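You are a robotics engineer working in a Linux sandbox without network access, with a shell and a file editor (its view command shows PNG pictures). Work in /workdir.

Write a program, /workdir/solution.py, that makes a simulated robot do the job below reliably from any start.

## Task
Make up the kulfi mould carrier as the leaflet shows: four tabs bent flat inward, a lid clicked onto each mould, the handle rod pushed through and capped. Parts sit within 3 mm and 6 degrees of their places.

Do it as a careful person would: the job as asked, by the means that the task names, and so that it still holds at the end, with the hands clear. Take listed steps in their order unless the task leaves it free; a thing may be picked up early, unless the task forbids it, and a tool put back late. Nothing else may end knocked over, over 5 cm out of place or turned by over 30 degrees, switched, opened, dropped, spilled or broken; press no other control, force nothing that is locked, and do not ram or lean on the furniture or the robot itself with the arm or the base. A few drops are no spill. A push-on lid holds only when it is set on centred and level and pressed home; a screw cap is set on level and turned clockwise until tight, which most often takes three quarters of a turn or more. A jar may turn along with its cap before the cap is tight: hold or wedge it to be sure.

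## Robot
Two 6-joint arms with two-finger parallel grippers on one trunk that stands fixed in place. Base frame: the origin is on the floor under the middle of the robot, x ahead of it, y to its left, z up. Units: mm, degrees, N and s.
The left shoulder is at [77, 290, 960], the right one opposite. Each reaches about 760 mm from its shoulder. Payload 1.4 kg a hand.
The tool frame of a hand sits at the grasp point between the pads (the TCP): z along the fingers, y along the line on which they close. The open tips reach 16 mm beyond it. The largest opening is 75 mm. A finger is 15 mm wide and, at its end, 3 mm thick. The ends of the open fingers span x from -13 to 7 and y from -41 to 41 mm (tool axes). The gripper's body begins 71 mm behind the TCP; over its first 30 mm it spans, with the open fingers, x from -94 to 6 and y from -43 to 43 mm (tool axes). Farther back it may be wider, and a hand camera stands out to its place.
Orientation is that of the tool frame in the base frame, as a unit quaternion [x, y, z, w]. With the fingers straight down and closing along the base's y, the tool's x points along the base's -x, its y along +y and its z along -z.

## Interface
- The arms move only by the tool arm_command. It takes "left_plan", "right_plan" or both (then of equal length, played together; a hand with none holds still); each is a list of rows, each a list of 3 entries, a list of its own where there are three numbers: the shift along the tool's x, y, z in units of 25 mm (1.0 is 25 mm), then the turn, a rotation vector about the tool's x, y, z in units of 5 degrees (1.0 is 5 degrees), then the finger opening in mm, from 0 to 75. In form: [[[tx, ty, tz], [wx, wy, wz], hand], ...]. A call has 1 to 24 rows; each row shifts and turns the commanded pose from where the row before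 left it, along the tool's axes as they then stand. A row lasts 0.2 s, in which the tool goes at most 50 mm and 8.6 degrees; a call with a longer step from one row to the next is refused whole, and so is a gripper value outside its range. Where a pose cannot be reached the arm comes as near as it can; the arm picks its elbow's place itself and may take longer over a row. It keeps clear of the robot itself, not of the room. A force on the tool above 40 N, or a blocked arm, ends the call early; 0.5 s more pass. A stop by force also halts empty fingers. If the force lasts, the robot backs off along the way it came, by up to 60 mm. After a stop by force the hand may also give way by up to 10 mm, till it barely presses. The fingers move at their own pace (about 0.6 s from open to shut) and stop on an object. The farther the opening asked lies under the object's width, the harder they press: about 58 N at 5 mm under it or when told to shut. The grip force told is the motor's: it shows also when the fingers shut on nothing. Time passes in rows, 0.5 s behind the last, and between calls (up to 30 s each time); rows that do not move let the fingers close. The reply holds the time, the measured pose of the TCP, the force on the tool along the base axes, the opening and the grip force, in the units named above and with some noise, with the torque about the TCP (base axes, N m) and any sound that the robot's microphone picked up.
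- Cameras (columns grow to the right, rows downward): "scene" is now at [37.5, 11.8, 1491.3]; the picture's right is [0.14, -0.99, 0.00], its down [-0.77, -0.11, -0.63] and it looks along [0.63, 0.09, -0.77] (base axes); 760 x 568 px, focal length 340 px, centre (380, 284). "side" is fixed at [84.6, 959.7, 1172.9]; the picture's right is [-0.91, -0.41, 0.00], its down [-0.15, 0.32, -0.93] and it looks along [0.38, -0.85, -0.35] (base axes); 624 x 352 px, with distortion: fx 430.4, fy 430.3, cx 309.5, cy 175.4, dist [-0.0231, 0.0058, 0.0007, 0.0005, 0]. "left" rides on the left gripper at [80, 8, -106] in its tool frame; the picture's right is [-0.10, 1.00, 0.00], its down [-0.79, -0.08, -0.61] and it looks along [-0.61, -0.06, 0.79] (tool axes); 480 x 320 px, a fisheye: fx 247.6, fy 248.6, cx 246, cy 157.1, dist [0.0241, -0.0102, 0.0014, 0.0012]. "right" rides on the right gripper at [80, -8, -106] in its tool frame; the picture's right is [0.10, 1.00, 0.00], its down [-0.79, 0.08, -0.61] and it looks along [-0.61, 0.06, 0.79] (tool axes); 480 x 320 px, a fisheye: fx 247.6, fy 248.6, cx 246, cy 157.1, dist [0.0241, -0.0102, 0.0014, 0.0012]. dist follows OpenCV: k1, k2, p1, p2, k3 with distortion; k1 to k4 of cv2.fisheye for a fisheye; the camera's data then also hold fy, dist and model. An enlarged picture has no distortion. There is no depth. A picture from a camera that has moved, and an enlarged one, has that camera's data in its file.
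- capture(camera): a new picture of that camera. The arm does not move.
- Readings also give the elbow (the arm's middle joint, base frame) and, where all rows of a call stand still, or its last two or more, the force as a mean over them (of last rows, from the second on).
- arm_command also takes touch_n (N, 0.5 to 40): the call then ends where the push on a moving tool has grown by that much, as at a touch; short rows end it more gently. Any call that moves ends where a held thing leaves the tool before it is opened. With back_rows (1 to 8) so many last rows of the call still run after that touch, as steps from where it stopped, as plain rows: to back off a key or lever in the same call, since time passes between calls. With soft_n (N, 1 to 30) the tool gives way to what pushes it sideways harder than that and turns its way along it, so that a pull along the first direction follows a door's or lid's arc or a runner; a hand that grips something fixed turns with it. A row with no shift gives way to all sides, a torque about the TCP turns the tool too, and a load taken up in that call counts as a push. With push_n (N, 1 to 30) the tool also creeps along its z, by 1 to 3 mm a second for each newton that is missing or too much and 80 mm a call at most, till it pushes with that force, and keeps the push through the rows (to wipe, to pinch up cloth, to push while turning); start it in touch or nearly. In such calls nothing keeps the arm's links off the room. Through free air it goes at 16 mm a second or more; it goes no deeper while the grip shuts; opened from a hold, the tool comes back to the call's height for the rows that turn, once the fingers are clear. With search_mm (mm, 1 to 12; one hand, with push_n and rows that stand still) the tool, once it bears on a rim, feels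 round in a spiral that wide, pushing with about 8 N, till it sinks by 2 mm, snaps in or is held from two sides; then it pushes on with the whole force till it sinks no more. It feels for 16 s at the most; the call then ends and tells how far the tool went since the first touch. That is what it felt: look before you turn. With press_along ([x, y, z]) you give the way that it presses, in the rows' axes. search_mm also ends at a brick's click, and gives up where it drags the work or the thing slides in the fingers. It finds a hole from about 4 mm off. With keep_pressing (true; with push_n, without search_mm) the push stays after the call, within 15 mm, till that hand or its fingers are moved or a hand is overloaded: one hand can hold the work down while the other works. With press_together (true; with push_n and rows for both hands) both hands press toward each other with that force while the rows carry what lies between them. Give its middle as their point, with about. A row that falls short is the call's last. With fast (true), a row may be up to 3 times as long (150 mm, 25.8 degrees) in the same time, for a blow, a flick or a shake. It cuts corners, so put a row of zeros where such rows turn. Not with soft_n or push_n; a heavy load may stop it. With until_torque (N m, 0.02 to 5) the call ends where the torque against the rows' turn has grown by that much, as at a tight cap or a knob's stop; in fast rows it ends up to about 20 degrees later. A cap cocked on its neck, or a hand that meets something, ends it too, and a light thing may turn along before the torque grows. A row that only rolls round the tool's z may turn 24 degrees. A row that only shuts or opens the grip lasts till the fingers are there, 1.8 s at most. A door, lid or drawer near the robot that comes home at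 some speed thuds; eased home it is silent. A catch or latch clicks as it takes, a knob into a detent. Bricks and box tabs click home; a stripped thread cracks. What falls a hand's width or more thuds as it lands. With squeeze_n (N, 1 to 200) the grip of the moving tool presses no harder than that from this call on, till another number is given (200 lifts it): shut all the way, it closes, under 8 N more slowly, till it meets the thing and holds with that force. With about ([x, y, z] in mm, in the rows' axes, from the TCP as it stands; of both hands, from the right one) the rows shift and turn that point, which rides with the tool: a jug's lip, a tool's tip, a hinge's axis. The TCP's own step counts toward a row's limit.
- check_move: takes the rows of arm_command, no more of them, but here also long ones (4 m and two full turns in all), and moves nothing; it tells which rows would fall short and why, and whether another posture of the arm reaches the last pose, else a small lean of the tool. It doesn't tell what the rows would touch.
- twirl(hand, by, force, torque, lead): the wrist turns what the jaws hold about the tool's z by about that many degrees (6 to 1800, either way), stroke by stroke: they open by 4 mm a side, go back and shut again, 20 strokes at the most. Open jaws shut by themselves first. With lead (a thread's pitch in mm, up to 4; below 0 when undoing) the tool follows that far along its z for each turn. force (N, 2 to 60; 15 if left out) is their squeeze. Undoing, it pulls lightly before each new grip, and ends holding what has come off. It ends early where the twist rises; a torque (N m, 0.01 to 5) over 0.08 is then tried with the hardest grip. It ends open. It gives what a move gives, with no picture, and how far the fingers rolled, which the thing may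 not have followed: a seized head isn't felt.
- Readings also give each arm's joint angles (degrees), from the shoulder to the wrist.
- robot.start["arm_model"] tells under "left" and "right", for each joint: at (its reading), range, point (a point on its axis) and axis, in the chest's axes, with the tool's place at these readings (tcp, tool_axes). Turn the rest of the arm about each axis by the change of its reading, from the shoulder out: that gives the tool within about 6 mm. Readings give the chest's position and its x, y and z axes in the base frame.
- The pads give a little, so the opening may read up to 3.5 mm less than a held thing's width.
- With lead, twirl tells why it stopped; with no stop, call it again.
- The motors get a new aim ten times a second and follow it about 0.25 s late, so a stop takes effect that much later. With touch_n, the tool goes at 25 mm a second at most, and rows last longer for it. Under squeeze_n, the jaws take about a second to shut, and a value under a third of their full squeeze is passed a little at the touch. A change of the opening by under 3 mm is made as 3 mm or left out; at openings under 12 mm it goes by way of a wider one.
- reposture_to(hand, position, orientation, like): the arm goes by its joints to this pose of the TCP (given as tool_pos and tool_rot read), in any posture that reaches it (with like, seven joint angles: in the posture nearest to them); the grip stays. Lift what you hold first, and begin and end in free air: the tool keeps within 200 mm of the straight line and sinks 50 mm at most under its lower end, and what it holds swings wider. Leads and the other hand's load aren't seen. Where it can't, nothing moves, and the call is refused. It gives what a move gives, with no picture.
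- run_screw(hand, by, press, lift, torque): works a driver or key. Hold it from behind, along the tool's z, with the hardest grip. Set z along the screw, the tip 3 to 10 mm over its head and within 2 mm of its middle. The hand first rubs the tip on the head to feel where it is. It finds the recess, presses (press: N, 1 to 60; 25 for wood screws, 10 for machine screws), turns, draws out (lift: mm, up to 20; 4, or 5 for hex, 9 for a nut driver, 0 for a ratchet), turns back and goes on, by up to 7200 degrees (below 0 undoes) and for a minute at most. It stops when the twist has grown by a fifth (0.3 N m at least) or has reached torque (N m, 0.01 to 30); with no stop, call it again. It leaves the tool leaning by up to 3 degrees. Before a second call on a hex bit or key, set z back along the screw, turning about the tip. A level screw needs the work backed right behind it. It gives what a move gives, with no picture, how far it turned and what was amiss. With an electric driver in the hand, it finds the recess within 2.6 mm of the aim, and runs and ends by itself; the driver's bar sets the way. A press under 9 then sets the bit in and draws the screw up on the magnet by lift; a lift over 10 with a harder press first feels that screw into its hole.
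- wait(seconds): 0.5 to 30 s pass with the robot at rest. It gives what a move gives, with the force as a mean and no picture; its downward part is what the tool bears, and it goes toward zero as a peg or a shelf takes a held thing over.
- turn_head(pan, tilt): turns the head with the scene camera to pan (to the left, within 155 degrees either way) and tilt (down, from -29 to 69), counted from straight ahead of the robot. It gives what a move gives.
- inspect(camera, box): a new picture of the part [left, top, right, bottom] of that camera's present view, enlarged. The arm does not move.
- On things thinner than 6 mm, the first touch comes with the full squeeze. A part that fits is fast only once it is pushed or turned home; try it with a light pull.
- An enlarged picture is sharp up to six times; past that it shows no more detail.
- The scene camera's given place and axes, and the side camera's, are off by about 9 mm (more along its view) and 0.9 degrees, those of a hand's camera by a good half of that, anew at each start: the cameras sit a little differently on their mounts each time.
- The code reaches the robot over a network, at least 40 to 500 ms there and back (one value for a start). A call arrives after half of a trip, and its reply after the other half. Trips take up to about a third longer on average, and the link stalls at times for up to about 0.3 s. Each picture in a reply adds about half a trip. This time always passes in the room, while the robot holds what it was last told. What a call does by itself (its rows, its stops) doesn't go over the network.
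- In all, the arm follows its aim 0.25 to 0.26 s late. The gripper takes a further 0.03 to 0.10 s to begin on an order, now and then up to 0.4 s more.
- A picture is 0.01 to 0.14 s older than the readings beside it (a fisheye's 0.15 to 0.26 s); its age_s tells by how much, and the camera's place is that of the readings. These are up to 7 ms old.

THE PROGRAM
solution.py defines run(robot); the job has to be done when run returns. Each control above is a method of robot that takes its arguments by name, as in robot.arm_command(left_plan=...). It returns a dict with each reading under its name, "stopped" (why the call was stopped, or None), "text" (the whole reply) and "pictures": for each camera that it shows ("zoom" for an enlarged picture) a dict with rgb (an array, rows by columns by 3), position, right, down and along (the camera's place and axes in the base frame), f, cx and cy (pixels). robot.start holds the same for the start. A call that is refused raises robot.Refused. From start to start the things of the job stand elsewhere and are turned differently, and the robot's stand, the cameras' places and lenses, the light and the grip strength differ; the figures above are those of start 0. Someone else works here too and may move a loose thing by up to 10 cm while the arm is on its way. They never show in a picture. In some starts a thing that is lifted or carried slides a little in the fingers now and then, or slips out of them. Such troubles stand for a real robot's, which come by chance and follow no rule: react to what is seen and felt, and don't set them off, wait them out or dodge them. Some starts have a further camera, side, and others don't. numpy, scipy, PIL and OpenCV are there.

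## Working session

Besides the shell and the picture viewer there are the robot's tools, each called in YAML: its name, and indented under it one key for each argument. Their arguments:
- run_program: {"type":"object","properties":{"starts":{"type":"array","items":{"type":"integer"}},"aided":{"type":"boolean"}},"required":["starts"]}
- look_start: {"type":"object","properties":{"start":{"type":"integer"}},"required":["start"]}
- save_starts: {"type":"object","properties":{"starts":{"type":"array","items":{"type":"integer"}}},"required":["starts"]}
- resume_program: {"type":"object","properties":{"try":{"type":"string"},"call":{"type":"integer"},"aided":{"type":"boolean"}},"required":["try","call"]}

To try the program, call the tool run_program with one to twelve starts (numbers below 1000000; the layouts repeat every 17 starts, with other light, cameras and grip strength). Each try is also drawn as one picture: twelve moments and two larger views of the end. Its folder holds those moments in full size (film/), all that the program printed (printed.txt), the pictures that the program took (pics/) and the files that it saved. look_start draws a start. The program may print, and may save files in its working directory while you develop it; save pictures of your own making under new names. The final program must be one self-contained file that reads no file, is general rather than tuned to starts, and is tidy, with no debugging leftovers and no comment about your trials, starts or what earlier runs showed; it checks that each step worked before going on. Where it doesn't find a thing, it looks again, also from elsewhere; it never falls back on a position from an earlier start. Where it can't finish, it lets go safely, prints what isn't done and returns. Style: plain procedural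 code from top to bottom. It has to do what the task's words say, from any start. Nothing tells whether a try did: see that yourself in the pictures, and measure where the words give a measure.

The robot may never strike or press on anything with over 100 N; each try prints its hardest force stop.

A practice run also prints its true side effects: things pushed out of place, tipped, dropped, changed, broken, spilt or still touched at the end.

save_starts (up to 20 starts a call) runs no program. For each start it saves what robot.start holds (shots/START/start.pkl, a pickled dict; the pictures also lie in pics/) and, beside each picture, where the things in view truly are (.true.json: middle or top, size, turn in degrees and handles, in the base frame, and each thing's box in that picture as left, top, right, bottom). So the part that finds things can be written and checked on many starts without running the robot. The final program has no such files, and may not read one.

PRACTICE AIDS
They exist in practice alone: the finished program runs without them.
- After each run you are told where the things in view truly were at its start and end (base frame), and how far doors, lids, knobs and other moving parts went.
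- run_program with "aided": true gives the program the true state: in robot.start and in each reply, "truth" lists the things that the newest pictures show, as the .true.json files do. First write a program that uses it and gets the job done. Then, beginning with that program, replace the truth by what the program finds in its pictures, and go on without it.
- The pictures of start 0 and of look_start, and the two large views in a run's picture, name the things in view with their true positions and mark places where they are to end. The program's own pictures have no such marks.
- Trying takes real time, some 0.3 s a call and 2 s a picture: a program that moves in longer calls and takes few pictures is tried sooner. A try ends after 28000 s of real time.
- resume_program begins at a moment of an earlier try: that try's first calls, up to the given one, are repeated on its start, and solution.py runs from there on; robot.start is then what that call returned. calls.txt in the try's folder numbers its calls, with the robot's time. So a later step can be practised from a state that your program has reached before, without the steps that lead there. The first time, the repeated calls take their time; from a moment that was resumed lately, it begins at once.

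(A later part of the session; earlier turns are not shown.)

```bash
cd /workdir/dev; cat plan.py
```

```text
# ---------------------------------------------------------------- keeping clear of things

def skin(pieces, spacing):
    """Points over the faces of convex pieces, each with the room it stands for."""
    points = []
    for piece in pieces:
        hull = ConvexHull(piece["corners"])
        dense = [hull.points[hull.vertices]]
        for a, b, c in hull.points[hull.simplices]:
            n = int(2 * max(np.linalg.norm(b - a), np.linalg.norm(c - a), np.linalg.norm(c - b)) / spacing) + 1
            dense.append([a + (b - a) * i / n + (c - a) * j / n for i in range(n + 1) for j in range(n + 1 - i)])
        dense = np.vstack(dense)
        points.append(dense[np.unique(np.round(dense / spacing), axis=0, return_index=True)[1]])
    points = np.vstack(points)
    return np.c_[points, np.full(len(points), max(0.0, 0.4 * spacing - 1.6))]


FINGER_SKIN = np.vstack([skin(finger_solids(0)[2:3], 4), skin(finger_solids(0)[3:], 10)])
BODY_SKIN = skin(HAND_BODY, 16)
SKINS = {kind: skin(SOLIDS[kind], 14 if kind in ("plate", "pan") else 7) for kind in ("lid", "cap", "mould", "rod", "plate", "pan")}


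def hand_skin(width):
    finger = FINGER_SKIN + [0, width / 2, 0, 0]
    return np.vstack([finger, finger * [1, -1, 1, 1], BODY_SKIN])


def placed(T, points):
    return np.c_[apply(T, points[:, :3]), points[:, 3]]


def link_balls(side, q):
    F = link_frames(side, q)
    joints = np.array([F[2][:3, 3], apply(F[2], (-60, 0, 60)), F[3][:3, 3], F[4][:3, 3]])
    links = [[*(a + t * (b - a)), r] for a, b, r in zip(joints, joints[1:], (45, 45, 39)) for t in (0.25, 0.5, 0.75, 1)]
    return np.array(links + [[*apply(F[3], p), 35] for p in ((-35, 0, 74), (-62, 0, 74), (-55, 0, 35))])


def obstacles(w, arm, without=()):
    """All solids that an arm has to keep clear of, as (faces, centre, radius)."""
    other = w["arms"]["left" if arm["side"] == "right" else "right"]
    things = [t for t in w["things"] if all(t is not x for x in without)]
    things.append({"pose": hand_pose(other), "solids": finger_solids(other["width"]) + HAND_BODY})
    things.append({"pose": np.eye(4), "solids": [box(*np.add.outer(b[:3], (-b[3], b[3]))) for b in link_balls(other["side"], other["q"])[1::2]]})
    if other["load"]:
        things.append(carried_thing(other))
    field = []
    for t in things:
        back = inv(t["pose"])
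        field += [(p["faces"] @ back, apply(t["pose"], p["centre"]), p["radius"]) for p in t.get("solids") or SOLIDS[t["kind"]]]
    return field


def room_for(field, points, most=30.0):
    """The least distance from points (x, y, z, radius) to the solids, up to most."""
    low, high = (points[:, :3] - points[:, 3:]).min(0), (points[:, :3] + points[:, 3:]).max(0)
    for faces, centre, radius in field:
        if np.linalg.norm(centre - np.clip(centre, low, high)) - radius < most:
            near = points[np.linalg.norm(points[:, :3] - centre, axis=1) - points[:, 3] - radius < most]
            if len(near):
                most = min(most, ((near[:, :3] @ faces[:, :3].T + faces[:, 3]).max(1) - near[:, 3]).min())
    return most


def joints_to(arm, T, margin=1.0):
    """The motors' angles that put the hand at T, or None where it is out of reach."""
    q = joints_for(arm["side"], inv(arm["fix"] @ base_of(arm, arm["errors"])) @ T)
    if q is None:
        return None
    q = q - arm["errors"][6:12]
    return q if (q > LOW + margin).all() and (q < HIGH - margin).all() and q[2] > 23 + margin else None


def hand_room(arm, field, T, points, most=30.0):
    q = joints_to(arm, T)
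    if q is None:
        return -99.0
    P = np.vstack([placed(T, points), link_balls(arm["side"], q)])
    over_table = P[:, 2] - P[:, 3] - TABLE + np.r_[np.where(points[:, 2] < -25, 0, 8), np.zeros(15)]
    return min(room_for(field, P, most), over_table.min())


def moving_skin(arm, width=None):
    points = hand_skin(arm["width"] if width is None else width)
    return np.vstack([points, placed(arm["hold"], SKINS[arm["load"]["kind"]])]) if arm["load"] else points


# ---------------------------------------------------------------- moving

STIFFNESS = np.array([80.0, 80, 80, 10, 10, 10])


class Trouble(Exception):
    pass


def note_reading(w, reply):
    for side, arm in w["arms"].items():
        arm["read"], arm["width"] = read_pose(reply, side), reply[side + "_width"]
        arm["force"] = np.array(reply[side + "_force"], float)
        note_joints(arm, joints_for(side, arm["read"]))
    w["heard"] += str(reply.get("heard", ""))


def send(w, moves):
    """Takes the commands through moves, pairs of an arm and its poses, a row each. Returns why they stopped, if they did."""
    for k in range(0, len(moves[0][1]), 24):
        plans = {}
        for arm, poses in moves:
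            steps = [inv(a) @ b for a, b in zip([arm["aim"]] + poses[k:], poses[k:k + 24])]
            plans[arm["side"] + "_plan"] = [[list(D[:3, 3] / 25), list(turn_vector(D[:3, :3]) / 5), float(arm["grip"])] for D in steps]
        reply = w["robot"].arm_command(**plans)
        for arm, poses in moves:
            part = poses[k:k + 24]
            if len(part) > 2 and not reply["stopped"]:
                note_joints(arm, joints_for(arm["side"], moved(part[-3], difference(arm["read"], arm["aim"]))))
            arm["aim"] = part[-1]
        note_reading(w, reply)
        if reply["stopped"]:
            for arm, _ in moves:
                arm["aim"] = arm["read"]
            return reply["stopped"]
    return None


def play(w, arm, poses):
    stopped = send(w, [(arm, poses)])
    if stopped:
        raise Trouble("the %s arm was stopped: %s" % (arm["side"], stopped))


def motors_for(arm, T):
    q = joints_to(arm, T, -1.5)
    if q is None:
        raise Trouble("a pose is out of the %s arm's reach" % arm["side"])
    return q + arm["errors"][18:] * np.clip(arm["lag"] + (q - arm["q"] + arm["errors"][18:] * arm["lag"]) / 0.1, -1, 1)


def eased(count):
    t = np.arange(1, count + 1) / count
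    return 0.4 * t + 0.6 * t * t * (3 - 2 * t)


def glide(w, arm, T, step=10.0):
    """Moves the hand through free air in a straight line to T."""
    end = moved(arm["aim"], difference(link_frames(arm["side"], motors_for(arm, T))[-1], arm["read"]))
    far, wide = gap(arm["aim"], end)
    count = int(max(far / step, wide / (0.25 * step))) + 1
    play(w, arm, [blend(arm["aim"], end, t) for t in eased(count)] + [end])


def note_hang(arm):
    q = joints_for(arm["side"], arm["aim"])
    arm["hang"] = np.zeros(6) if q is None else q - arm["q"]


def working_point(arm):
    """The point in the hand's frame that has to be in the right place: the fingertips, or the front end of the load."""
    return apply(arm["hold"], (0, 0, SHAFT if arm["load"]["kind"] == "rod" else 0)) if arm["load"] else np.array([0, 0, 10.0])


def way_to(arm, T):
    return apply(T, working_point(arm)) - apply(hand_pose(arm), working_point(arm))


def arrive(w, arm, T, across=0.7, along=1.5, step=10.0, back=UP):
    """Glides to T and takes up what the soft joints leave. Backs off if something is in the way."""
    before, sag = arm["aim"], difference(arm["aim"], arm["read"])[:3]
    for attempt in range(10):
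        way, askew = way_to(arm, T), gap(T, hand_pose(arm))[1] > max(0.6, across / 2)
        if np.linalg.norm(way - (way @ back) * back) < across and abs(way @ back) < along and not askew:
            break
        glide(w, arm, T if not attempt else blend(hand_pose(arm), T, 0.8) if askew else shifted(hand_pose(arm), 0.8 * way), step)
        if np.linalg.norm(difference(arm["aim"], arm["read"])[:3] - sag) > 15:
            break
    if np.linalg.norm(way_to(arm, T)) > 3 + along:
        bear(w, arm, [before], 10.0)
        raise Trouble("something is in the way of the %s hand" % arm["side"])
    note_hang(arm)


def short_of(arm, T, back=UP):
    return -way_to(arm, T) @ back


def enter(w, arm, T, stops, back=UP):
    """Takes the hand toward T in short steps, to each of stops mm short of it. Returns whether it got through."""
    arrive(w, arm, shifted(T, stops[0] * back), 0.7, 1.5, 6.0, back)
    slack = (arm["aim"] - arm["read"])[:3, 3] @ back
    for stop in stops[1:]:
        glide(w, arm, shifted(T, stop * back), 3.0)
        if short_of(arm, T, back) > stop + 4 and slack - (arm["aim"] - arm["read"])[:3, 3] @ back > 9:
            return False
    return short_of(arm, T, back) < stops[-2]


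def wound_up(arm, T, force=(0, 0, 0), point=None):
    """The command that holds the hand at T while it pushes with force at point."""
    q = joints_to(arm, T, -1.5)
    if q is None:
        raise Trouble("a pose is out of the %s arm's reach" % arm["side"])
    here = link_frames(arm["side"], q)[-1]
    spot = apply(inv(T), T[:3, 3] if point is None else point)
    slopes = np.array([apply(link_frames(arm["side"], q + 0.01 * e)[-1], spot) - apply(here, spot) for e in np.eye(6)]) / np.radians(0.01)
    return link_frames(arm["side"], q + arm["hang"] + np.degrees(slopes @ np.asarray(force, float) / 1000 / STIFFNESS))[-1]


def bear(w, arm, aims, step=5.0):
    """Takes the command through aims, wherever the hand itself is held up."""
    poses = [arm["aim"]]
    for end in aims:
        far, wide = gap(poses[-1], end)
        count = int(max(far / step, wide / (0.4 * step))) + 1
        poses += [blend(poses[-1], end, (k + 1) / count) for k in range(count)]
    play(w, arm, poses[1:] + poses[-1:])


def pulse(w, pushes):
    """Presses and eases off again, for each of pushes: (arm, T, force, point). Returns whether something snapped in."""
    shares = [0.15, 0.28, 0.41, 0.54, 0.66, 0.77, 0.86, 0.94, 1, 1, 1, 1, 1, 0.87, 0.74, 0.61, 0.48, 0.35, 0.22, 0.12, 0.08, 0.08]
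    w["heard"] = ""
    send(w, [(arm, [wound_up(arm, T, share * force, point) for share in shares]) for arm, T, force, point in pushes])
    return "snap" in w["heard"] or "click" in w["heard"]


def relax(w, arm):
    """Takes the push off, and leaves the hand where it is."""
    bear(w, arm, [wound_up(arm, hand_pose(arm))], 12.0)


def grip(w, arm, width):
    arm["grip"] = width
    send(w, [(arm, [arm["aim"]] * 2)])


def raised(arm, T, lift):
    """Joint angles for T lifted by lift, drawn in toward the shoulder as far as its reach asks."""
    inward = unit(np.r_[np.array([60, 300 * SIDES[arm["side"]]]) - T[:2, 3], 0])
    for pull in range(0, 200, 15):
        q = joints_to(arm, shifted(T, lift * UP + pull * inward), 3.0)
        if q is not None:
            return q
    return None


def joint_path(arm, corners):
    path = []
    for a, b in zip(corners, corners[1:]):
        poses = [link_frames(arm["side"], a + t * (b - a))[-1] for t in np.linspace(0, 1, 9)]
        far, wide = np.max([gap(p, q) for p, q in zip(poses, poses[1:])], axis=0) * 8
        path += [a + t * (b - a) for t in eased(int(max(far / 26, wide / 5.5, 1.0)) + 1)]
    return path


def travel(w, arm, T, width=None, without=()):
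    """Takes the hand through free air to T, over whatever stands in the way."""
    start = hand_pose(arm)
    arm["fix"] = np.eye(4)
    goal, field = joints_to(arm, T, -1.0), obstacles(w, arm, without)
    if goal is None:
        raise Trouble("a pose is out of the %s arm's reach" % arm["side"])
    points = moving_skin(arm, max(arm["width"], width or 0))
    base = base_of(arm, arm["errors"])

    def room(q):
        P = np.vstack([placed(base @ link_frames(arm["side"], q + arm["errors"][6:12])[-1], points), link_balls(arm["side"], q)])
        return min(room_for(field, P, 20.0), P[:, 2].min() - TABLE)

    first = joints_for(arm["side"], arm["aim"])
    first = arm["q"] if first is None else first
    ends = [(link_frames(arm["side"], q)[-1], room(q)) for q in (first, goal)]
    best = (-np.inf, None)
    for top in (None, 900, 935, 970, 1010, 1060):
        vias = [] if top is None else [raised(arm, P, top - P[2, 3]) for P in (start, T) if top > P[2, 3] + 10]
        if any(v is None for v in vias) or (top and not vias):
            continue
        path = joint_path(arm, [first] + vias + [goal])
        spare = np.inf
        for q in joint_path(arm, [first] + path)[1::1] if len(path) < 6 else path:
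            P = link_frames(arm["side"], q)[-1]
            spare = min(spare, room(q) - min([18.0] + [r - 2 + 0.2 * gap(P, E)[0] for E, r in ends]))
            if spare < best[0]:
                break
        if spare > best[0]:
            best = (spare, path)
        if spare >= 0:
            break
    if best[0] < -10:
        raise Trouble("no free way for the %s arm" % arm["side"])
    arm["grip"] = max(arm["grip"], width or 0)
    play(w, arm, [link_frames(arm["side"], q)[-1] for q in best[1]])
    if width is not None and width < arm["grip"]:
        grip(w, arm, width)
    note_hang(arm)


def park(w, arm):
    s = SIDES[arm["side"]]
    T = frame(hand_axes(60 * s, 12), (200, 540 * s, 1010))
    if gap(T, hand_pose(arm))[0] > 40:
        travel(w, arm, T)
```

```bash
cd /workdir/dev; cat steps.py; cat devrun.py dry.py
```

```text
# ---------------------------------------------------------------- looking

def all_of(w, kind):
    return [t for t in w["things"] if t["kind"] == kind]


def one(w, kind):
    return next(iter(all_of(w, kind)), None)


def drop(w, thing):
    w["things"] = [t for t in w["things"] if t is not thing]


def pixel_box(view, camera, points, shape, least):
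    uv = to_pixels(view, apply(inv(camera), points))
    middle, half = (uv.min(0) + uv.max(0)) / 2, np.maximum((uv.max(0) - uv.min(0)) / 2, least)
    size = np.array(shape[1::-1]) - 1
    middle = np.clip(middle, np.minimum(half, size / 2), np.maximum(size - half, size / 2))
    return [int(v) for v in np.r_[np.maximum(middle - half, 0), np.minimum(middle + half, size)]]


def head_zoom(w, points):
    box_ = pixel_box(w["wide"], w["head"], points, w["wide"]["rgb"].shape, 45)
    return make_view(w["robot"].inspect(camera="scene", box=box_)["pictures"]["zoom"])


def head_tiles(w):
    return [head_zoom(w, [(x, y, z) for x, z in ((310, TABLE), (740, TABLE + 90)) for y in span])
            for span in ((-470, -20), (-110, 340), (280, 730))]


def hand_zoom(w, arm, box_):
    return make_view(w["robot"].inspect(camera=arm["side"], box=box_)["pictures"]["zoom"])


def hand_view(w, arm):
    return make_view(w["robot"].capture(camera=arm["side"])["pictures"][arm["side"]])


def look(w, arm, focus=()):
    view = hand_view(w, arm)
    if arm["load"]:
        arm["load"]["match"] = fit_load(arm, [view])
    place_hand(arm, [view], w["things"], focus)
    return view


def arm_body(arm):
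    balls = link_balls(arm["side"], arm["q"])
    cube = np.array([(x, y, z) for x in (-1, 1) for y in (-1, 1) for z in (-1, 1)]) * 36.0
    links = [convex(np.vstack([a[:3] + cube, b[:3] + cube])) for a, b in ((balls[0], balls[3]), (balls[3], balls[7]), (balls[7], balls[11]))]
    return [{"kind": "arm", "pose": np.eye(4), "solids": links, "blur": 4.0},
            dict(hand_body(arm), solids=finger_solids(arm["width"]) + HAND_BODY)]


def head_look(w, focus, points=None, reaches=(6, 4, 3, 2, 1.5, 1, 1)):
    """Fits the things of focus, (thing, spreads), to an enlarged picture from the head."""
    loads = [carried_thing(arm) for arm in w["arms"].values() if arm["load"]]
    if points is None:
        points = np.vstack([apply(t["pose"], SKINS[t["kind"]][:, :3]) for t, _ in focus])
    view = head_zoom(w, np.vstack([np.array(points) + d for d in (-9, 9)]))
    blockers = w["things"] + loads + [part for arm in w["arms"].values() for part in arm_body(arm)]
    adjust([view], w["head"], STILL, focus, blockers, reaches)
    return view


def first_survey(w):
    for arm in w["arms"].values():
        park(w, arm)
    w["robot"].turn_head(pan=10, tilt=55)
    w["wide"] = make_view(w["robot"].capture(camera="scene")["pictures"]["scene"])
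    w["head"] = camera_pose(w["wide"])
    views = head_tiles(w)
    areas = {"pan": ((360, 690), (-150, 450)), "block": ((430, 720), (-380, 150)), "plate": ((380, 690), (180, 740))}
    things = [t for t in (find_large(views, w["head"], kind, area, [], True) for kind, area in areas.items()) if t]
    w["head"] = level_camera(views, w["head"], things)
    for kind, area in (("leaflet", ((500, 780), (0, 520))), ("beam", ((360, 660), (-680, -200)))):
        things += [t for t in [find_large([w["wide"]], w["head"], kind, area, things)] if t]
    for kind, count in (("mould", 6), ("lid", 6), ("rod", 1), ("cap", 1)):
        found = [find_rod(views, w["head"], WORK_AREA, things)] if kind == "rod" else find_round(views, w["head"], kind, WORK_AREA, things, count)
        things += [t for t in found if t]
    for kind, under in (("plate", "stand"), ("rod", "cradle")):
        for t in [t for t in things if t["kind"] == kind]:
            along = t["pose"][:3, 0 if kind == "plate" else 2]
            things.append({"kind": under, "pose": upright(*t["pose"][:2, 3], TABLE, np.degrees(np.arctan2(along[1], along[0])))})
    w["things"] = things
    w["front"] = min(t["pose"][0, 3] for t in things if t["kind"] in ("lid", "cap", "mould", "rod"))


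def calibrate(w, arm):
    """Shows the hand's camera the parts from a few postures, to learn the arm's errors."""
    s = SIDES[arm["side"]]
    stops = {"left": [(0, 5, 0, (420, 330, 965)), (-25, 10, 50, (430, 150, 955)), (-20, 30, -50, (450, 220, 965))],
             "right": [(0, 5, 0, (400, -200, 965)), (30, 10, -45, (410, -50, 955)), (35, 30, 45, (440, 0, 965))]}[arm["side"]]
    views, fingers = [], []
    for azimuth, tilt, roll, place in stops:
        travel(w, arm, frame(hand_axes(azimuth, tilt, roll), place), 75)
        views.append((hand_view(w, arm), arm["q"], arm["lag"]))
        fingers += [views[-1][0]] + ([hand_zoom(w, arm, [150, 90, 340, 250])] if len(views) == 1 else [])
    while not fit_mount(arm, fingers) and len(fingers) < 6:
        fingers.append(hand_zoom(w, arm, [150, 90, 340, 250]))
    for view, q, lag in views:
        arm["q"], arm["lag"] = q, lag
        place_hand(arm, [view], w["things"])


def new_world(robot):
    return {"robot": robot, "things": [], "heard": "", "arms": {side: new_arm(side, robot.start) for side in SIDES}}


# ---------------------------------------------------------------- taking and setting down

# For each kind: its width in the fingers, the opening to come with, the opening to let go with, the height to hover at.
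HANDLING = {"lid": (45, 60, 52, 45), "mould": (40, 56, 48, 45), "cap": (20, 36, 30, 45), "rod": (20, 34, 30, 50),
            "plate": (1.5, 22, 16, 55), "pan": (1.5, 22, 16, 55)}


WEIGHTS = {"pan": 2.5, "plate": 1.5}
POOR = -15.0


def tip_grasp(azimuth, tilt, point, depth):
    """A hand whose finger ends reach depth below point, which lies between their faces."""
    R, a = hand_axes(azimuth, tilt), np.radians(tilt)
    along = min(16 - (depth - 6 * np.sin(a)) / np.cos(a), 12.0)
    return frame(R, np.array(point) - along * R[:, 2])


def grasps(kind):
    """Hand poses in a part's frame, each with a cost, and the turns about its z axis that leave the part the same."""
    if kind == "lid":
        return [(tip_grasp(0, t, (0, 0, 8), 6.5), t / 12) for t in (10, 20, 30, 38, 45, 50)], range(0, 360, 12)
    if kind == "cap":
        return [(tip_grasp(0, t, (0, 0, 11), 7), t / 12) for t in (0, 10, 20, 30, 40, 48)], range(0, 360, 12)
    if kind == "mould":
        return [(frame(hand_axes(0, t), (0, 0, 80)) @ frame(None, (0, 0, -4 - t / 15)), t / 12) for t in (10, 20, 30, 40, 48, 55, 61)], range(0, 360, 12)
    if kind == "rod":
        axes = [(turn([0, 90 + t, 0]) @ turn([0, 0, 180]), t) for t in (0, 12, 24)]
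        return [(frame(R, (7, 0, -7 * np.tan(np.radians(t))) - R @ (6, 0, 16)), t / 12) for R, t in axes], range(0, 360, 8)
    point = (EAR, 0, 72) if kind == "plate" else (100, 0, 42)
    return [(frame(hand_axes(a, t), point), abs(t - 15) / 12) for a in (-90, 90) for t in (0, 15, 25, 35, 45)], (0, 180)


def spun(T, angle):
    return T @ frame(turn([0, 0, angle]))


def strain_of(arm, poses):
    """What the arm's posture at poses costs, in mm of room."""
    q = [joints_to(arm, T, 2.0) for T in poses]
    if any(x is None for x in q):
        return np.inf
    return max(0, 45 - min(x[2] for x in q)) / 8 + abs(q[0][4] - 90) / 25 + abs(q[0][5]) / 40


def merit(arm, field, poses, points, beat=POOR):
    """How well hand poses suit the arm: their room in mm, up to 9, less the strain. POOR if they don't beat beat."""
    strain, room = strain_of(arm, poses), 9.0
    for T in poses:
        if min(room, 4 * room - 9) - strain <= beat:
            break
        room = hand_room(arm, field, T, points, room)
    score = min(room, 4 * room - 9) - strain
    return score if score > beat and room > 1 else POOR


def above(T, heights, back=UP):
    return [shifted(T, h * back) for h in heights]


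def best_spin(arm, field, poses, G, spins, width, heights, beat=POOR, back=UP):
    """The best of poses, turned about their z axes, to reach with the grasp G: (merit, pose)."""
    turned = [spun(P, a) for P in poses for a in spins]
    strains = [strain_of(arm, above(P @ G, heights[::len(heights) - 1], back)) for P in turned]
    best, points = (POOR, None), hand_skin(width)
    for k in np.argsort(strains):
        if 9 - strains[k] <= max(best[0], beat):
            break
        score = merit(arm, field, above(turned[k] @ G, heights, back), points, max(best[0], beat))
        if score > best[0]:
            best = (score, turned[k])
    return best


def plan_carry(w, arm, thing, goals, under=(), back=UP):
    """The best way for an arm to take a thing and bring it to one of goals, coming from the side of back."""
    _, come, leave, hover = HANDLING[thing["kind"]]
    options, spins = grasps(thing["kind"])
    arm["fix"] = np.eye(4)
    here, there = obstacles(w, arm, [thing]), obstacles(w, arm, [thing, *under])
    heights = {"mould": (0, 20, 45, 70), "rod": (12, 90, 180, 275)}.get(thing["kind"], (0, 15, hover))
    best = {"merit": POOR}
    for G, cost in options:
        if 9 - cost > best["merit"]:
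            take, pose = best_spin(arm, here, [thing["pose"]], G, spins, come, (0, 15, hover), best["merit"] + cost)
            put, goal = best_spin(arm, there, goals, G, spins, leave + 2, heights, best["merit"] + cost, back) if goals and take > POOR else (take, None)
            score = min(take, put) + 0.1 * (take + put - 18) - cost
            if score > best["merit"]:
                best = {"merit": score, "arm": arm, "thing": thing, "pose": pose, "grasp": G, "goal": goal}
    return best


def best_plan(plans):
    return max(plans, key=lambda p: p["merit"], default={"merit": POOR})


def make_room(w, arm):
    """Takes the other arm out of the way."""
    for other in w["arms"].values():
        if other is not arm:
            park(w, other)


def take(w, plan):
    """Looks at a thing from above it, grips it and lifts it a little."""
    arm, thing, G = plan["arm"], plan["thing"], plan["grasp"]
    size, come, _, hover = HANDLING[thing["kind"]]
    thing["pose"] = plan["pose"]
    make_room(w, arm)
    travel(w, arm, shifted(thing["pose"] @ G, hover * UP), come)
    look(w, arm, [(thing, SPREADS.get(thing["kind"], STANDING))])
    if thing["match"] < 0.5 and thing["seen"] > 8:
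        raise Trouble("the %s is not where it was" % thing["kind"])
    T = thing["pose"] @ G
    arrive(w, arm, shifted(T, 22 * UP), 1.5, 4.0)
    arrive(w, arm, T, 1.0, 1.0, 6.0)
    grip(w, arm, 0)
    if abs(arm["width"] - size + 1) > 3.5:
        grip(w, arm, come)
        raise Trouble("the fingers missed the %s" % thing["kind"])
    hold = inv(hand_pose(arm)) @ thing["pose"]
    hold = swung(hold, (0, 0, 8), np.degrees(np.cross(hold[:3, :3] @ G[:3, 1], (0, 1, 0))))
    hold[1, 3] = inv(G)[1, 3]
    drop(w, thing)
    arm["load"], arm["hold"] = thing, hold
    glide(w, arm, shifted(hand_pose(arm), (hover - 5) * UP))


def hand_for(arm, pose):
    return pose @ inv(arm["hold"])


def let_go(w, arm, pose, back=UP):
    """Opens the fingers on a thing that has come to rest at pose, and draws back clear of it."""
    thing = arm["load"]
    thing["pose"], thing["doubt"], arm["load"] = pose, 6, None
    w["things"].append(thing)
    relax(w, arm)
    grip(w, arm, HANDLING[thing["kind"]][2])
    glide(w, arm, shifted(hand_pose(arm), HANDLING[thing["kind"]][3] * back))


def set_down(w, arm, goal):
    """Stands the carried thing on the table."""
    travel(w, arm, shifted(hand_for(arm, goal), 40 * UP))
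    look(w, arm)
    T = hand_for(arm, goal)
    arrive(w, arm, shifted(T, 7 * UP), 2.0, 2.5)
    bear(w, arm, [wound_up(arm, shifted(T, -3 * UP), -WEIGHTS.get(arm["load"]["kind"], 0) * UP)], 4)
    log("set down", difference(hand_pose(arm), T))
    let_go(w, arm, shifted(goal, (hand_pose(arm) - T)[:3, 3] * [1, 1, 0]))


import glob as _glob, time as _time, traceback as _tb
np.set_printoptions(precision=2, suppress=True, linewidth=170)
_W = {}
FROM = "*"


def log(*a):
    with open("notes.txt", "a") as f:
        print("[%d]" % _W["w"]["robot"].n, *a, file=f)


def checkpoint(w, name):
    r = w["robot"].wait(seconds=0.5)
    note_reading(w, r)
    key = "%.2f_%.1f_%.1f" % (r["time"], r["left_tool_pos"][0], r["right_tool_pos"][0])
    _pickle.dump({k: v for k, v in w.items() if k != "robot"}, open("ck_%s_%s.pkl" % (name, key), "wb"))
    log("CHECKPOINT", name, key)


def restore(robot):
    r = robot.start
    if r["time"] < 1:
        w = new_world(robot)
    else:
        files = sorted(_glob.glob("/workdir/runs/%s/ck_*.pkl" % FROM), key=lambda f: abs(float(f.split("_")[-3]) - r["time"]))
        w = _pickle.load(open(files[0], "rb"))
        _note_reading(w, r)
        w["robot"] = robot
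    _W["w"] = w
    return w


_place_hand = place_hand


def place_hand(arm, views, things, focus=()):
    before = [f["pose"] for f, _ in focus]
    errors = arm["errors"].copy()
    out = _place_hand(arm, views, things, focus)
    d = difference(hand_pose(arm), modelled_hand(arm, errors))
    log("look", arm["side"][0], "%.2f/%d" % out, d, *["| %s %.2f/%d %s" % (f["kind"], f["match"], f["seen"], difference(f["pose"], b)) for (f, _), b in zip(focus, before)])
    with open("looks.pkl", "ab") as f:
        _pickle.dump((_W["w"]["robot"].n, dict(arm), [dict(t) for t in things], [dict(t) for t, _ in focus]), f)
    return out


def snap(w, points, arm=None):
    return head_zoom(w, points)


_fit_load = fit_load


def fit_load(arm, views):
    before = arm["hold"]
    out = _fit_load(arm, views)
    log("load", arm["load"]["kind"], "%.2f" % out, difference(inv(before) @ arm["hold"], np.eye(4)))
    return out


_head_look = head_look


def head_look(w, focus, *a, **k):
    for arm in w["arms"].values():
        if arm["load"]:
            carried_thing(arm)
    before = [f["pose"] for f, _ in focus]
    out = _head_look(w, focus, *a, **k)
    log("head", *["| %s %.2f/%d %s" % (f["kind"], f["match"], f["seen"], difference(f["pose"], b)) for (f, _), b in zip(focus, before)])
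    with open("heads.pkl", "ab") as f:
        _pickle.dump((_W["w"]["robot"].n, w["head"], [dict(t) for t in w["things"]], [dict(t) for t, _ in focus]), f)
    return out


_note_reading = note_reading


def note_reading(w, reply):
    _note_reading(w, reply)
    for row in reply["text"].split("\n"):
        k = row.split(":")[0]
        if not (k.startswith(("left_", "right_", "chest", "head pan", "time", "stops so far")) or "allow a turn" in k):
            log("TEXT", row[:200])
from lib import *
import lib,copy
from layouts import layout
W=pickle.load(open('world.pkl','rb'))
def world_for(k):
    if k in W: things=[{'kind':t['kind'],'pose':t['pose']} for t in W[k][1]]
    else:
        things=[]
        if k==0: things=[{'kind':t['kind'],'pose':t['pose']} for t in pickle.load(open(glob.glob('/workdir/runs/006_start0/ck_cal*')[0],'rb'))['things']]
        else: return None
    for kind, under in (("plate", "stand"), ("rod", "cradle")):
        for t in [t for t in things if t["kind"] == kind]:
            along = t["pose"][:3, 0 if kind == "plate" else 2]
            things.append({"kind": under, "pose": upright(*t["pose"][:2, 3], TABLE, np.degrees(np.arctan2(along[1], along[0])))})
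    w=fake_world(things);w["front"] = min(t["pose"][0, 3] for t in things if t["kind"] in ("lid", "cap", "mould", "rod"))
    for arm in w['arms'].values():
        arm['errors'][:]=0;arm['aim']=arm['read']=link_frames(arm['side'],arm['q'])[-1]
    return w
out=[]
def send(w,moves):
    for arm,poses in moves:
        arm['aim']=arm['read']=poses[-1];q=joints_for(arm['side'],poses[-1])
        if q is not None: arm['q']=q
        arm['width']=max(arm['grip'],w.get('size',0)-1 if arm['grip']==0 and w.get('taking') else arm['width'] if arm['load'] else 0)
    w['heard']='snap'
def sight_load(*a): return 0
def wound_up(arm,T,force=None,point=None):
    if joints_to(arm,T,-1.5) is None: raise Trouble('reach')
    return T
def look(w,arm,focus=()):
    for t,_ in focus:
        t['match'],t['seen']=1,100
        w['size']=HANDLING[t['kind']][0]
def head_look(w,focus,*a,**k):
    for arm in w['arms'].values():
        if arm['load']: carried_thing(arm)
    for t,_ in focus: t['match'],t['seen']=1,100
_take=take
def take(w,plan):
    z=(plan['pose']@plan['grasp'])[2,2]
    g=plan['goal'];out.append('%s%s%.0f/%.0f%s'%(plan['arm']['side'][0].upper(),plan['thing']['kind'][:3],np.degrees(np.arccos(-z)),plan['merit'],'>(%d,%d)'%tuple(g[:2,3]) if g is not None and abs(g[2,3]-TABLE)<0.1 else ''))
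    w['taking']=True;_take(w,plan);w['taking']=False
def log(*a):
    if a[0] in('twist','poke'): out.append('%s%s%s'%(a[1][0].upper(),a[0][0],a[2])+('l%d' %a[3] if a[0]=='twist' and a[3] else '')+('short' if a[0]=='twist' and a[4]<45 else ''))
    if a[0] in ('rod','cap'): out.append(' '.join(str(np.round(x,1)) if not isinstance(x,str) else x for x in a))
def feel_for_slots(*a): return True
for n in 'send sight_load wound_up look head_look take log feel_for_slots'.split(): setattr(lib,n,globals()[n])
if __name__=='__main__':
    for k in [int(a) for a in sys.argv[1:]] or [0]+list(W):
        w=world_for(k);out.clear();t0=time.time()
        try:
            for step in (place_pan,fit_plate,bend_tabs,set_moulds,press_lids,push_rod,press_cap):
                step(w);out.append('|')
        except Trouble as e: out.append('TROUBLE '+str(e))
        print(k,'%.0fs'%(time.time()-t0),*out,flush=True)
```

```bash
cd /workdir/dev; sed -n 1,330p job.py
```

```text
# ---------------------------------------------------------------- making room to work

def loose(w, *kinds):
    return [t for t in w["things"] if t["kind"] in kinds and "seat" not in t]


def solids_of(things):
    return [(p["faces"] @ inv(t["pose"]), apply(t["pose"], p["centre"]), p["radius"])
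            for t in things for p in t.get("solids") or SOLIDS[t["kind"]]]


def distance_to(things, kind, pose, most):
    return room_for(solids_of(things), placed(pose, SKINS[kind]), most)


def finished_carrier(spot):
    parts = [("pan", (0, 0, 0)), ("plate", (0, 0, DECK))] + [(kind, (x, y, z)) for x, y in HOLES for kind, z in (("mould", 2), ("lid", 79))]
    return [{"kind": kind, "pose": spot @ frame(None, p)} for kind, p in parts]


def reach_of(arm, pose):
    return np.linalg.norm(pose[:2, 3] - [60, 300 * SIDES[arm["side"]]])


def free_places(w, thing):
    """Places on the table where a thing can wait, the handiest first."""
    others = [t for t in w["things"] if t is not thing]
    clear, carrier = solids_of(others), solids_of(finished_carrier(w["spot"]))
    places = []
    for x in np.arange(max(w["front"], 335), 560, 20):
        for y in range(-400, 500, 20):
            P = upright(x, y)
            body = placed(P, SKINS[thing["kind"]][::3])
            behind = x > w["spot"][0, 3] and abs(y - w["spot"][1, 3]) < 230
            room = min(room_for(clear, body, 45), room_for(carrier, body, 70) - 25)
            if room > 20 and not behind:
                cost = (45 - room) / 10 + max(0, min(reach_of(arm, P) for arm in w["arms"].values()) - 400) / 25
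                places.append((cost + gap(P, thing["pose"])[0] / 300, P))
    return [P for _, P in sorted(places, key=lambda p: p[0])]


def plan_aside(w, thing, suits=None):
    """A plan to set a thing at a free place, one that suits if that is given."""
    arms = [arm for arm in w["arms"].values() if plan_carry(w, arm, thing, [])["merit"] > POOR]
    places = [P for P in (free_places(w, thing) if arms else []) if any(reach_of(arm, P) < 600 for arm in arms)]
    plans = []
    for P in places:
        if len(plans) < 4 and (suits is None or suits(P)):
            plan = best_plan(plan_carry(w, arm, thing, [P]) for arm in arms)
            plans += [dict(plan, merit=plan["merit"] - len(plans))] if plan["merit"] > POOR else []
    return best_plan(plans)


def carry_aside(w, plan, what):
    if plan["merit"] <= POOR:
        raise Trouble("no way to move %s" % what)
    take(w, plan)
    set_down(w, plan["arm"], plan["goal"])


def choose_spot(w):
    """Where to build: within both arms' reach, with the pan along y and few things in the way."""
    fixed = [t for t in w["things"] if t["kind"] in ("block", "cradle", "rod", "stand", "plate")]
    best = (np.inf, None)
    for x in range(400, 451, 10):
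        for y in range(60, 201, 10):
            spot = upright(x, y, TABLE, 90)
            room = min(distance_to(fixed, "pan", spot, 40), distance_to(fixed, "plate", shifted(spot, DECK * UP), 40))
            cost = len(crowding(w, spot)) + max(0, 25 - room) / 2 + max(0, np.hypot(x - 18, 400 - y) - 500) / 8
            cost += max(0, np.hypot(x - 27, y + 358) - 620) / 20 + max(0, w["front"] + 45 - x) / 8
            best = min(best, (cost, spot), key=lambda b: b[0])
    return best[1]


def crowding(w, spot):
    found = []
    for t in loose(w, "lid", "cap", "mould"):
        outside = np.abs(apply(inv(spot), t["pose"][:3, 3]))[:2] - [111, 62]
        if np.linalg.norm(np.maximum(outside, 0)) < {"lid": 38, "cap": 30, "mould": 55}[t["kind"]]:
            found.append(t)
    return found


def shut_in(w, spot):
    """The things that the finished carrier would make hard to take."""
    fixed = [t for t in w["things"] if t["kind"] in ("block", "cradle", "rod", "stand", "leaflet", "beam")]
    found = []
    for t in loose(w, "lid", "cap", "mould"):
        if gap(t["pose"], spot)[0] < 300:
            free, hemmed = [best_plan(plan_carry(dict(w, things=fixed + more), arm, t, []) for arm in w["arms"].values())["merit"]
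                            for more in ([], finished_carrier(spot))]
            found += [t] if hemmed < min(free - 4, 0) else []
    return found


def place_pan(w):
    w.setdefault("spot", choose_spot(w))
    while True:
        crowd = crowding(w, w["spot"]) or shut_in(w, w["spot"])
        if not crowd:
            break
        carry_aside(w, best_plan(plan_aside(w, t) for t in crowd), "what stands where the pan has to go")
    pan = one(w, "pan")
    if all(np.any(np.array(gap(spun(pan["pose"], a), w["spot"])) > [12, 4]) for a in (0, 180)):
        carry_aside(w, plan_carry(w, w["arms"]["left"], pan, [w["spot"]]), "the pan")


# ---------------------------------------------------------------- the plate

ON_TABLE = [3, 3, 0.2, 0.05, 0.05, 1.5]


def attach(w, thing, seat):
    """Makes a thing part of the carrier, at seat in the plate's frame."""
    thing["seat"] = seat
    drop(w, thing)
    w["things"].append(thing)
    follow_plate(w)


def follow_plate(w):
    for thing in w["things"]:
        if "seat" in thing:
            thing["pose"] = one(w, "plate")["pose"] @ thing["seat"]


def look_at_carrier(w, arm):
    plate = one(w, "plate")
    view = look(w, arm, [(plate, ON_TABLE)])
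    follow_plate(w)
    if plate["match"] < 0.5 and plate["seen"] > 20:
        raise Trouble("the carrier is not where it was")
    return view


def join_plate(w):
    pan, plate = one(w, "pan"), one(w, "plate")
    p, R = plate["pose"][:3, 3], plate["pose"][:3, :3]
    p = p + (p - w["head"][:3, 3]) * (TABLE + DECK - p[2]) / (p[2] - w["head"][2, 3])
    plate["pose"] = upright(*p, np.degrees(np.arctan2(R[1, 0], R[0, 0])))
    pan["outline"], pan["solids"] = pan_outline(), SOLIDS["pan"][:4]
    attach(w, pan, frame(None, (0, 0, -DECK)))
    for x, y in TABS:
        attach(w, {"kind": "tab", "bend": 0}, upright(x, y, -1, 0 if x < 0 else 180))


def feel_for_slots(w, arm, T, along):
    """Lowers the plate onto the tabs and rubs it to and fro till they come through its slots."""
    top = shifted(T, 17 * UP)
    bear(w, arm, [wound_up(arm, top)], 3)
    for side in (0, 4, -4, 8, -8):
        if short_of(arm, T) > 15:
            bear(w, arm, [wound_up(arm, shifted(top, side * along), -3 * UP)], 2)
            log("sweep", side, difference(hand_pose(arm), T))
    return short_of(arm, T) <= 15


def fit_plate(w):
    arm, pan, plate = w["arms"]["left"], one(w, "pan"), one(w, "plate")
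    plan = plan_carry(w, arm, plate, [shifted(pan["pose"], DECK * UP)], [pan])
    if plan["merit"] <= POOR:
        raise Trouble("no way to take the plate")
    if gap(plan["goal"], pan["pose"])[1] > 90:
        pan["pose"] = spun(pan["pose"], 180)
    take(w, plan)
    head_look(w, [(pan, STANDING)])
    if pan["match"] < 0.6:
        raise Trouble("the pan is not where it was")
    travel(w, arm, shifted(hand_for(arm, pan["pose"]), (DECK + 42) * UP))
    look(w, arm)
    for _ in range(4):
        arrive(w, arm, shifted(hand_for(arm, pan["pose"]), (DECK + 30) * UP), 2.0, 3.0)
        head_look(w, [(plate, [4, 4, 0.7, 2, 2, 3]), (pan, [0.5, 0.5, 0.05, 0.01, 0.01, 0.3])])
        if min(plate["match"], pan["match"]) < 0.55:
            raise Trouble("the plate is not over the pan")
        arm["hold"] = inv(hand_pose(arm)) @ plate["pose"]
        T = shifted(hand_for(arm, pan["pose"]), DECK * UP)
        arrive(w, arm, shifted(T, 26 * UP), 0.5, 2.0)
        if feel_for_slots(w, arm, T, pan["pose"][:3, 0]):
            break
        bear(w, arm, [wound_up(arm, shifted(T, 33 * UP))], 6)
    else:
        raise Trouble("the plate does not go over the tabs")
    bear(w, arm, [wound_up(arm, T), wound_up(arm, T, -4 * UP)], 4)
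    log("home", difference(hand_pose(arm), T))
    let_go(w, arm, shifted(pan["pose"], DECK * UP))
    head_look(w, [(plate, [3, 3, 5, 2, 2, 2]), (pan, ON_TABLE)])
    miss = difference(plate["pose"], shifted(pan["pose"], DECK * UP))
    if plate["match"] < 0.6 or np.linalg.norm(miss[:3]) > 5 or np.linalg.norm(miss[3:]) > 2:
        raise Trouble("the plate does not lie flat on the pan")
    join_plate(w)


# ---------------------------------------------------------------- the tabs

def set_bend(w, tab, angle):
    tab["seat"], tab["bend"] = tab["seat"] @ frame(turn([0, angle - tab["bend"], 0])), angle
    follow_plate(w)


def bent(tab, angle):
    """The tab's frame if it were bent by angle; at 0, x points inward along the plate."""
    return tab["pose"] @ frame(turn([0, angle - tab["bend"], 0]))


def fingertips_at(R, point):
    """A hand whose lowest finger corner is at the height of point, with the finger ends around it."""
    return frame(R, np.array(point) - R @ [6 * min(1.0, 2 * abs(R[2, 0])), 0, 16])


def tab_approach(tab, G, lean):
    """The open hand around an upright tab, leaning inward by lean."""
    return shifted(bent(tab, lean) @ G, -14.6 * np.tan(np.radians(lean - tab["bend"])) * bent(tab, 0)[:3, 0])


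def plan_twist(w, arm, tab):
    field, outward = obstacles(w, arm, [tab]), np.sign(tab["seat"][1, 3] * tab["seat"][1, 1])
    best = {"merit": POOR}
    for lean, twist, cost in ((0, 50, 0), (12, 50, 0.5), (25, 50, 1.5), (0, 38, 3)):
        for azimuth, tilt in [(a, t) for a in (-90, 90) for t in (0, 5, 10, 15, 35, 40, 45, 50)]:
            G = fingertips_at(hand_axes(azimuth, tilt), (0, 2 * outward, 9))
            points, beat = hand_skin(16), best["merit"] + cost
            points = points[points[:, 2] < -10]
            poses = above(tab_approach(tab, G, lean + tab["bend"]), (0, 20, 45))
            score = merit(arm, field, poses, points, beat)
            if score > POOR:
                poses = [bent(tab, a) @ G for a in (25, twist)] + [bent(tab, twist) @ shifted(G, 26 * UP)]
                score = min(score, merit(arm, field, poses, points * [1, 0.85, 1, 1], beat) + 2)
            if score - cost > best["merit"] and score > POOR + 2:
                best = {"merit": score - cost, "arm": arm, "grasp": G, "lean": lean + tab["bend"], "twist": twist}
    return best


def twist_tab(w, tab):
    """Grips a tab by its faces and turns it over, as far as the plate leaves room for the fingers."""
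    plan = best_plan(plan_twist(w, arm, tab) for arm in w["arms"].values())
    if plan["merit"] <= POOR:
        raise Trouble("no way to grip a tab")
    arm, G = plan["arm"], plan["grasp"]
    log("twist", arm["side"], "%.1f" % plan["merit"], plan["lean"], plan["twist"], G[:3, 2])
    make_room(w, arm)
    travel(w, arm, shifted(tab_approach(tab, G, plan["lean"]), 45 * UP), 16)
    look_at_carrier(w, arm)
    T = tab_approach(tab, G, plan["lean"])
    arrive(w, arm, shifted(T, 20 * UP), 1.5, 4.0)
    arrive(w, arm, T, 1.0, 1.0, 6.0)
    grip(w, arm, 0)
    bear(w, arm, [wound_up(arm, bent(tab, a) @ G, -1.5 * UP) for a in np.linspace(plan["lean"], plan["twist"], 10)], 13)
    log("twisted", difference(hand_pose(arm), bent(tab, plan["twist"]) @ G), arm["force"])
    set_bend(w, tab, plan["twist"])
    relax(w, arm)
    grip(w, arm, 8)
    bear(w, arm, [wound_up(arm, tab["pose"] @ shifted(G, 26 * UP))])


def plan_poke(w, arm, point, without):
    """The best way to bring the shut fingertips down on point."""
    field, best = obstacles(w, arm, without), {"merit": POOR}
    for tilt in (0, 10, 20, 30, 40):
        G = fingertips_at(hand_axes(0, tilt), (0, 0, 0))
        score, pose = best_spin(arm, field, [frame(None, point)], G, range(0, 360, 15), 0, (8, 20, 45), best["merit"] + tilt / 10)
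        if score - tilt / 10 > best["merit"]:
            best = {"merit": score - tilt / 10, "arm": arm, "pose": pose @ G}
    return best


def poke(w, point, without, clear, force):
    """Presses down on a point of the carrier with the shut fingertips, from clear mm above. Returns whether it snapped."""
    plan, plate = best_plan(plan_poke(w, arm, point, without) for arm in w["arms"].values()), one(w, "plate")
    if plan["merit"] <= POOR:
        raise Trouble("no way to press on a %s" % without[0]["kind"])
    arm, G = plan["arm"], inv(plate["pose"]) @ plan["pose"]
    log("poke", arm["side"], "%.1f" % plan["merit"], plan["pose"][:3, 2], plan["pose"][:3, 0])
    make_room(w, arm)
    travel(w, arm, shifted(plan["pose"], 45 * UP), 0)
    look_at_carrier(w, arm)
    T = plate["pose"] @ G
    arrive(w, arm, shifted(T, clear * UP), 1.0, 2.0)
    bear(w, arm, [wound_up(arm, T)], 4)
    snapped = pulse(w, [(arm, T, -force * UP, apply(T, (3, 0, 16)))])
    log("pressed", difference(hand_pose(arm), T), arm["force"], snapped)
    bear(w, arm, [wound_up(arm, shifted(T, 45 * UP))], 12)
    return snapped


def flatten_tab(w, tab):
    poke(w, apply(bent(tab, 0), (15, 0, 3)), [tab], 18, 19)
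    set_bend(w, tab, 90)


def bend_tabs(w):
    for tab in all_of(w, "tab"):
        if tab["bend"] < 35:
            twist_tab(w, tab)
        if tab["bend"] < 90:
            flatten_tab(w, tab)


# ---------------------------------------------------------------- moulds and lids

def next_carry(w, kind, seats):
    """The best plan to bring a loose thing of a kind to one of seats, the farthest from the right arm first."""
    plate, right = one(w, "plate"), w["arms"]["right"]
    seats = sorted(seats, key=lambda s: -reach_of(right, plate["pose"] @ s[0]))
    for seat, under in seats[:1]:
        goal = plate["pose"] @ seat
        while True:
            plan = best_plan(plan_carry(w, arm, t, [goal], under) for t in loose(w, kind) for arm in w["arms"].values())
            if plan["merit"] > -4:
                return plan, seat, under

            def suits(P):
                trial = {"kind": kind, "pose": P}
                return any(plan_carry(w, arm, trial, [goal], under)["merit"] > max(plan["merit"] + 2, -4) for arm in w["arms"].values() if reach_of(arm, P) < 600)

            aside = best_plan(plan_aside(w, t, suits) for t in loose(w, kind)[:3])
            if aside["merit"] <= POOR < plan["merit"]:
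                return plan, seat, under
            carry_aside(w, aside, "a %s to the carrier" % kind)


def set_mould(w, plan, seat):
    arm, mould, plate = plan["arm"], plan["thing"], one(w, "plate")
    seat = inv(plate["pose"]) @ plan["goal"]
    take(w, plan)
    travel(w, arm, shifted(hand_for(arm, plate["pose"] @ seat), 70 * UP))
    for _ in range(4):
        look_at_carrier(w, arm)
```

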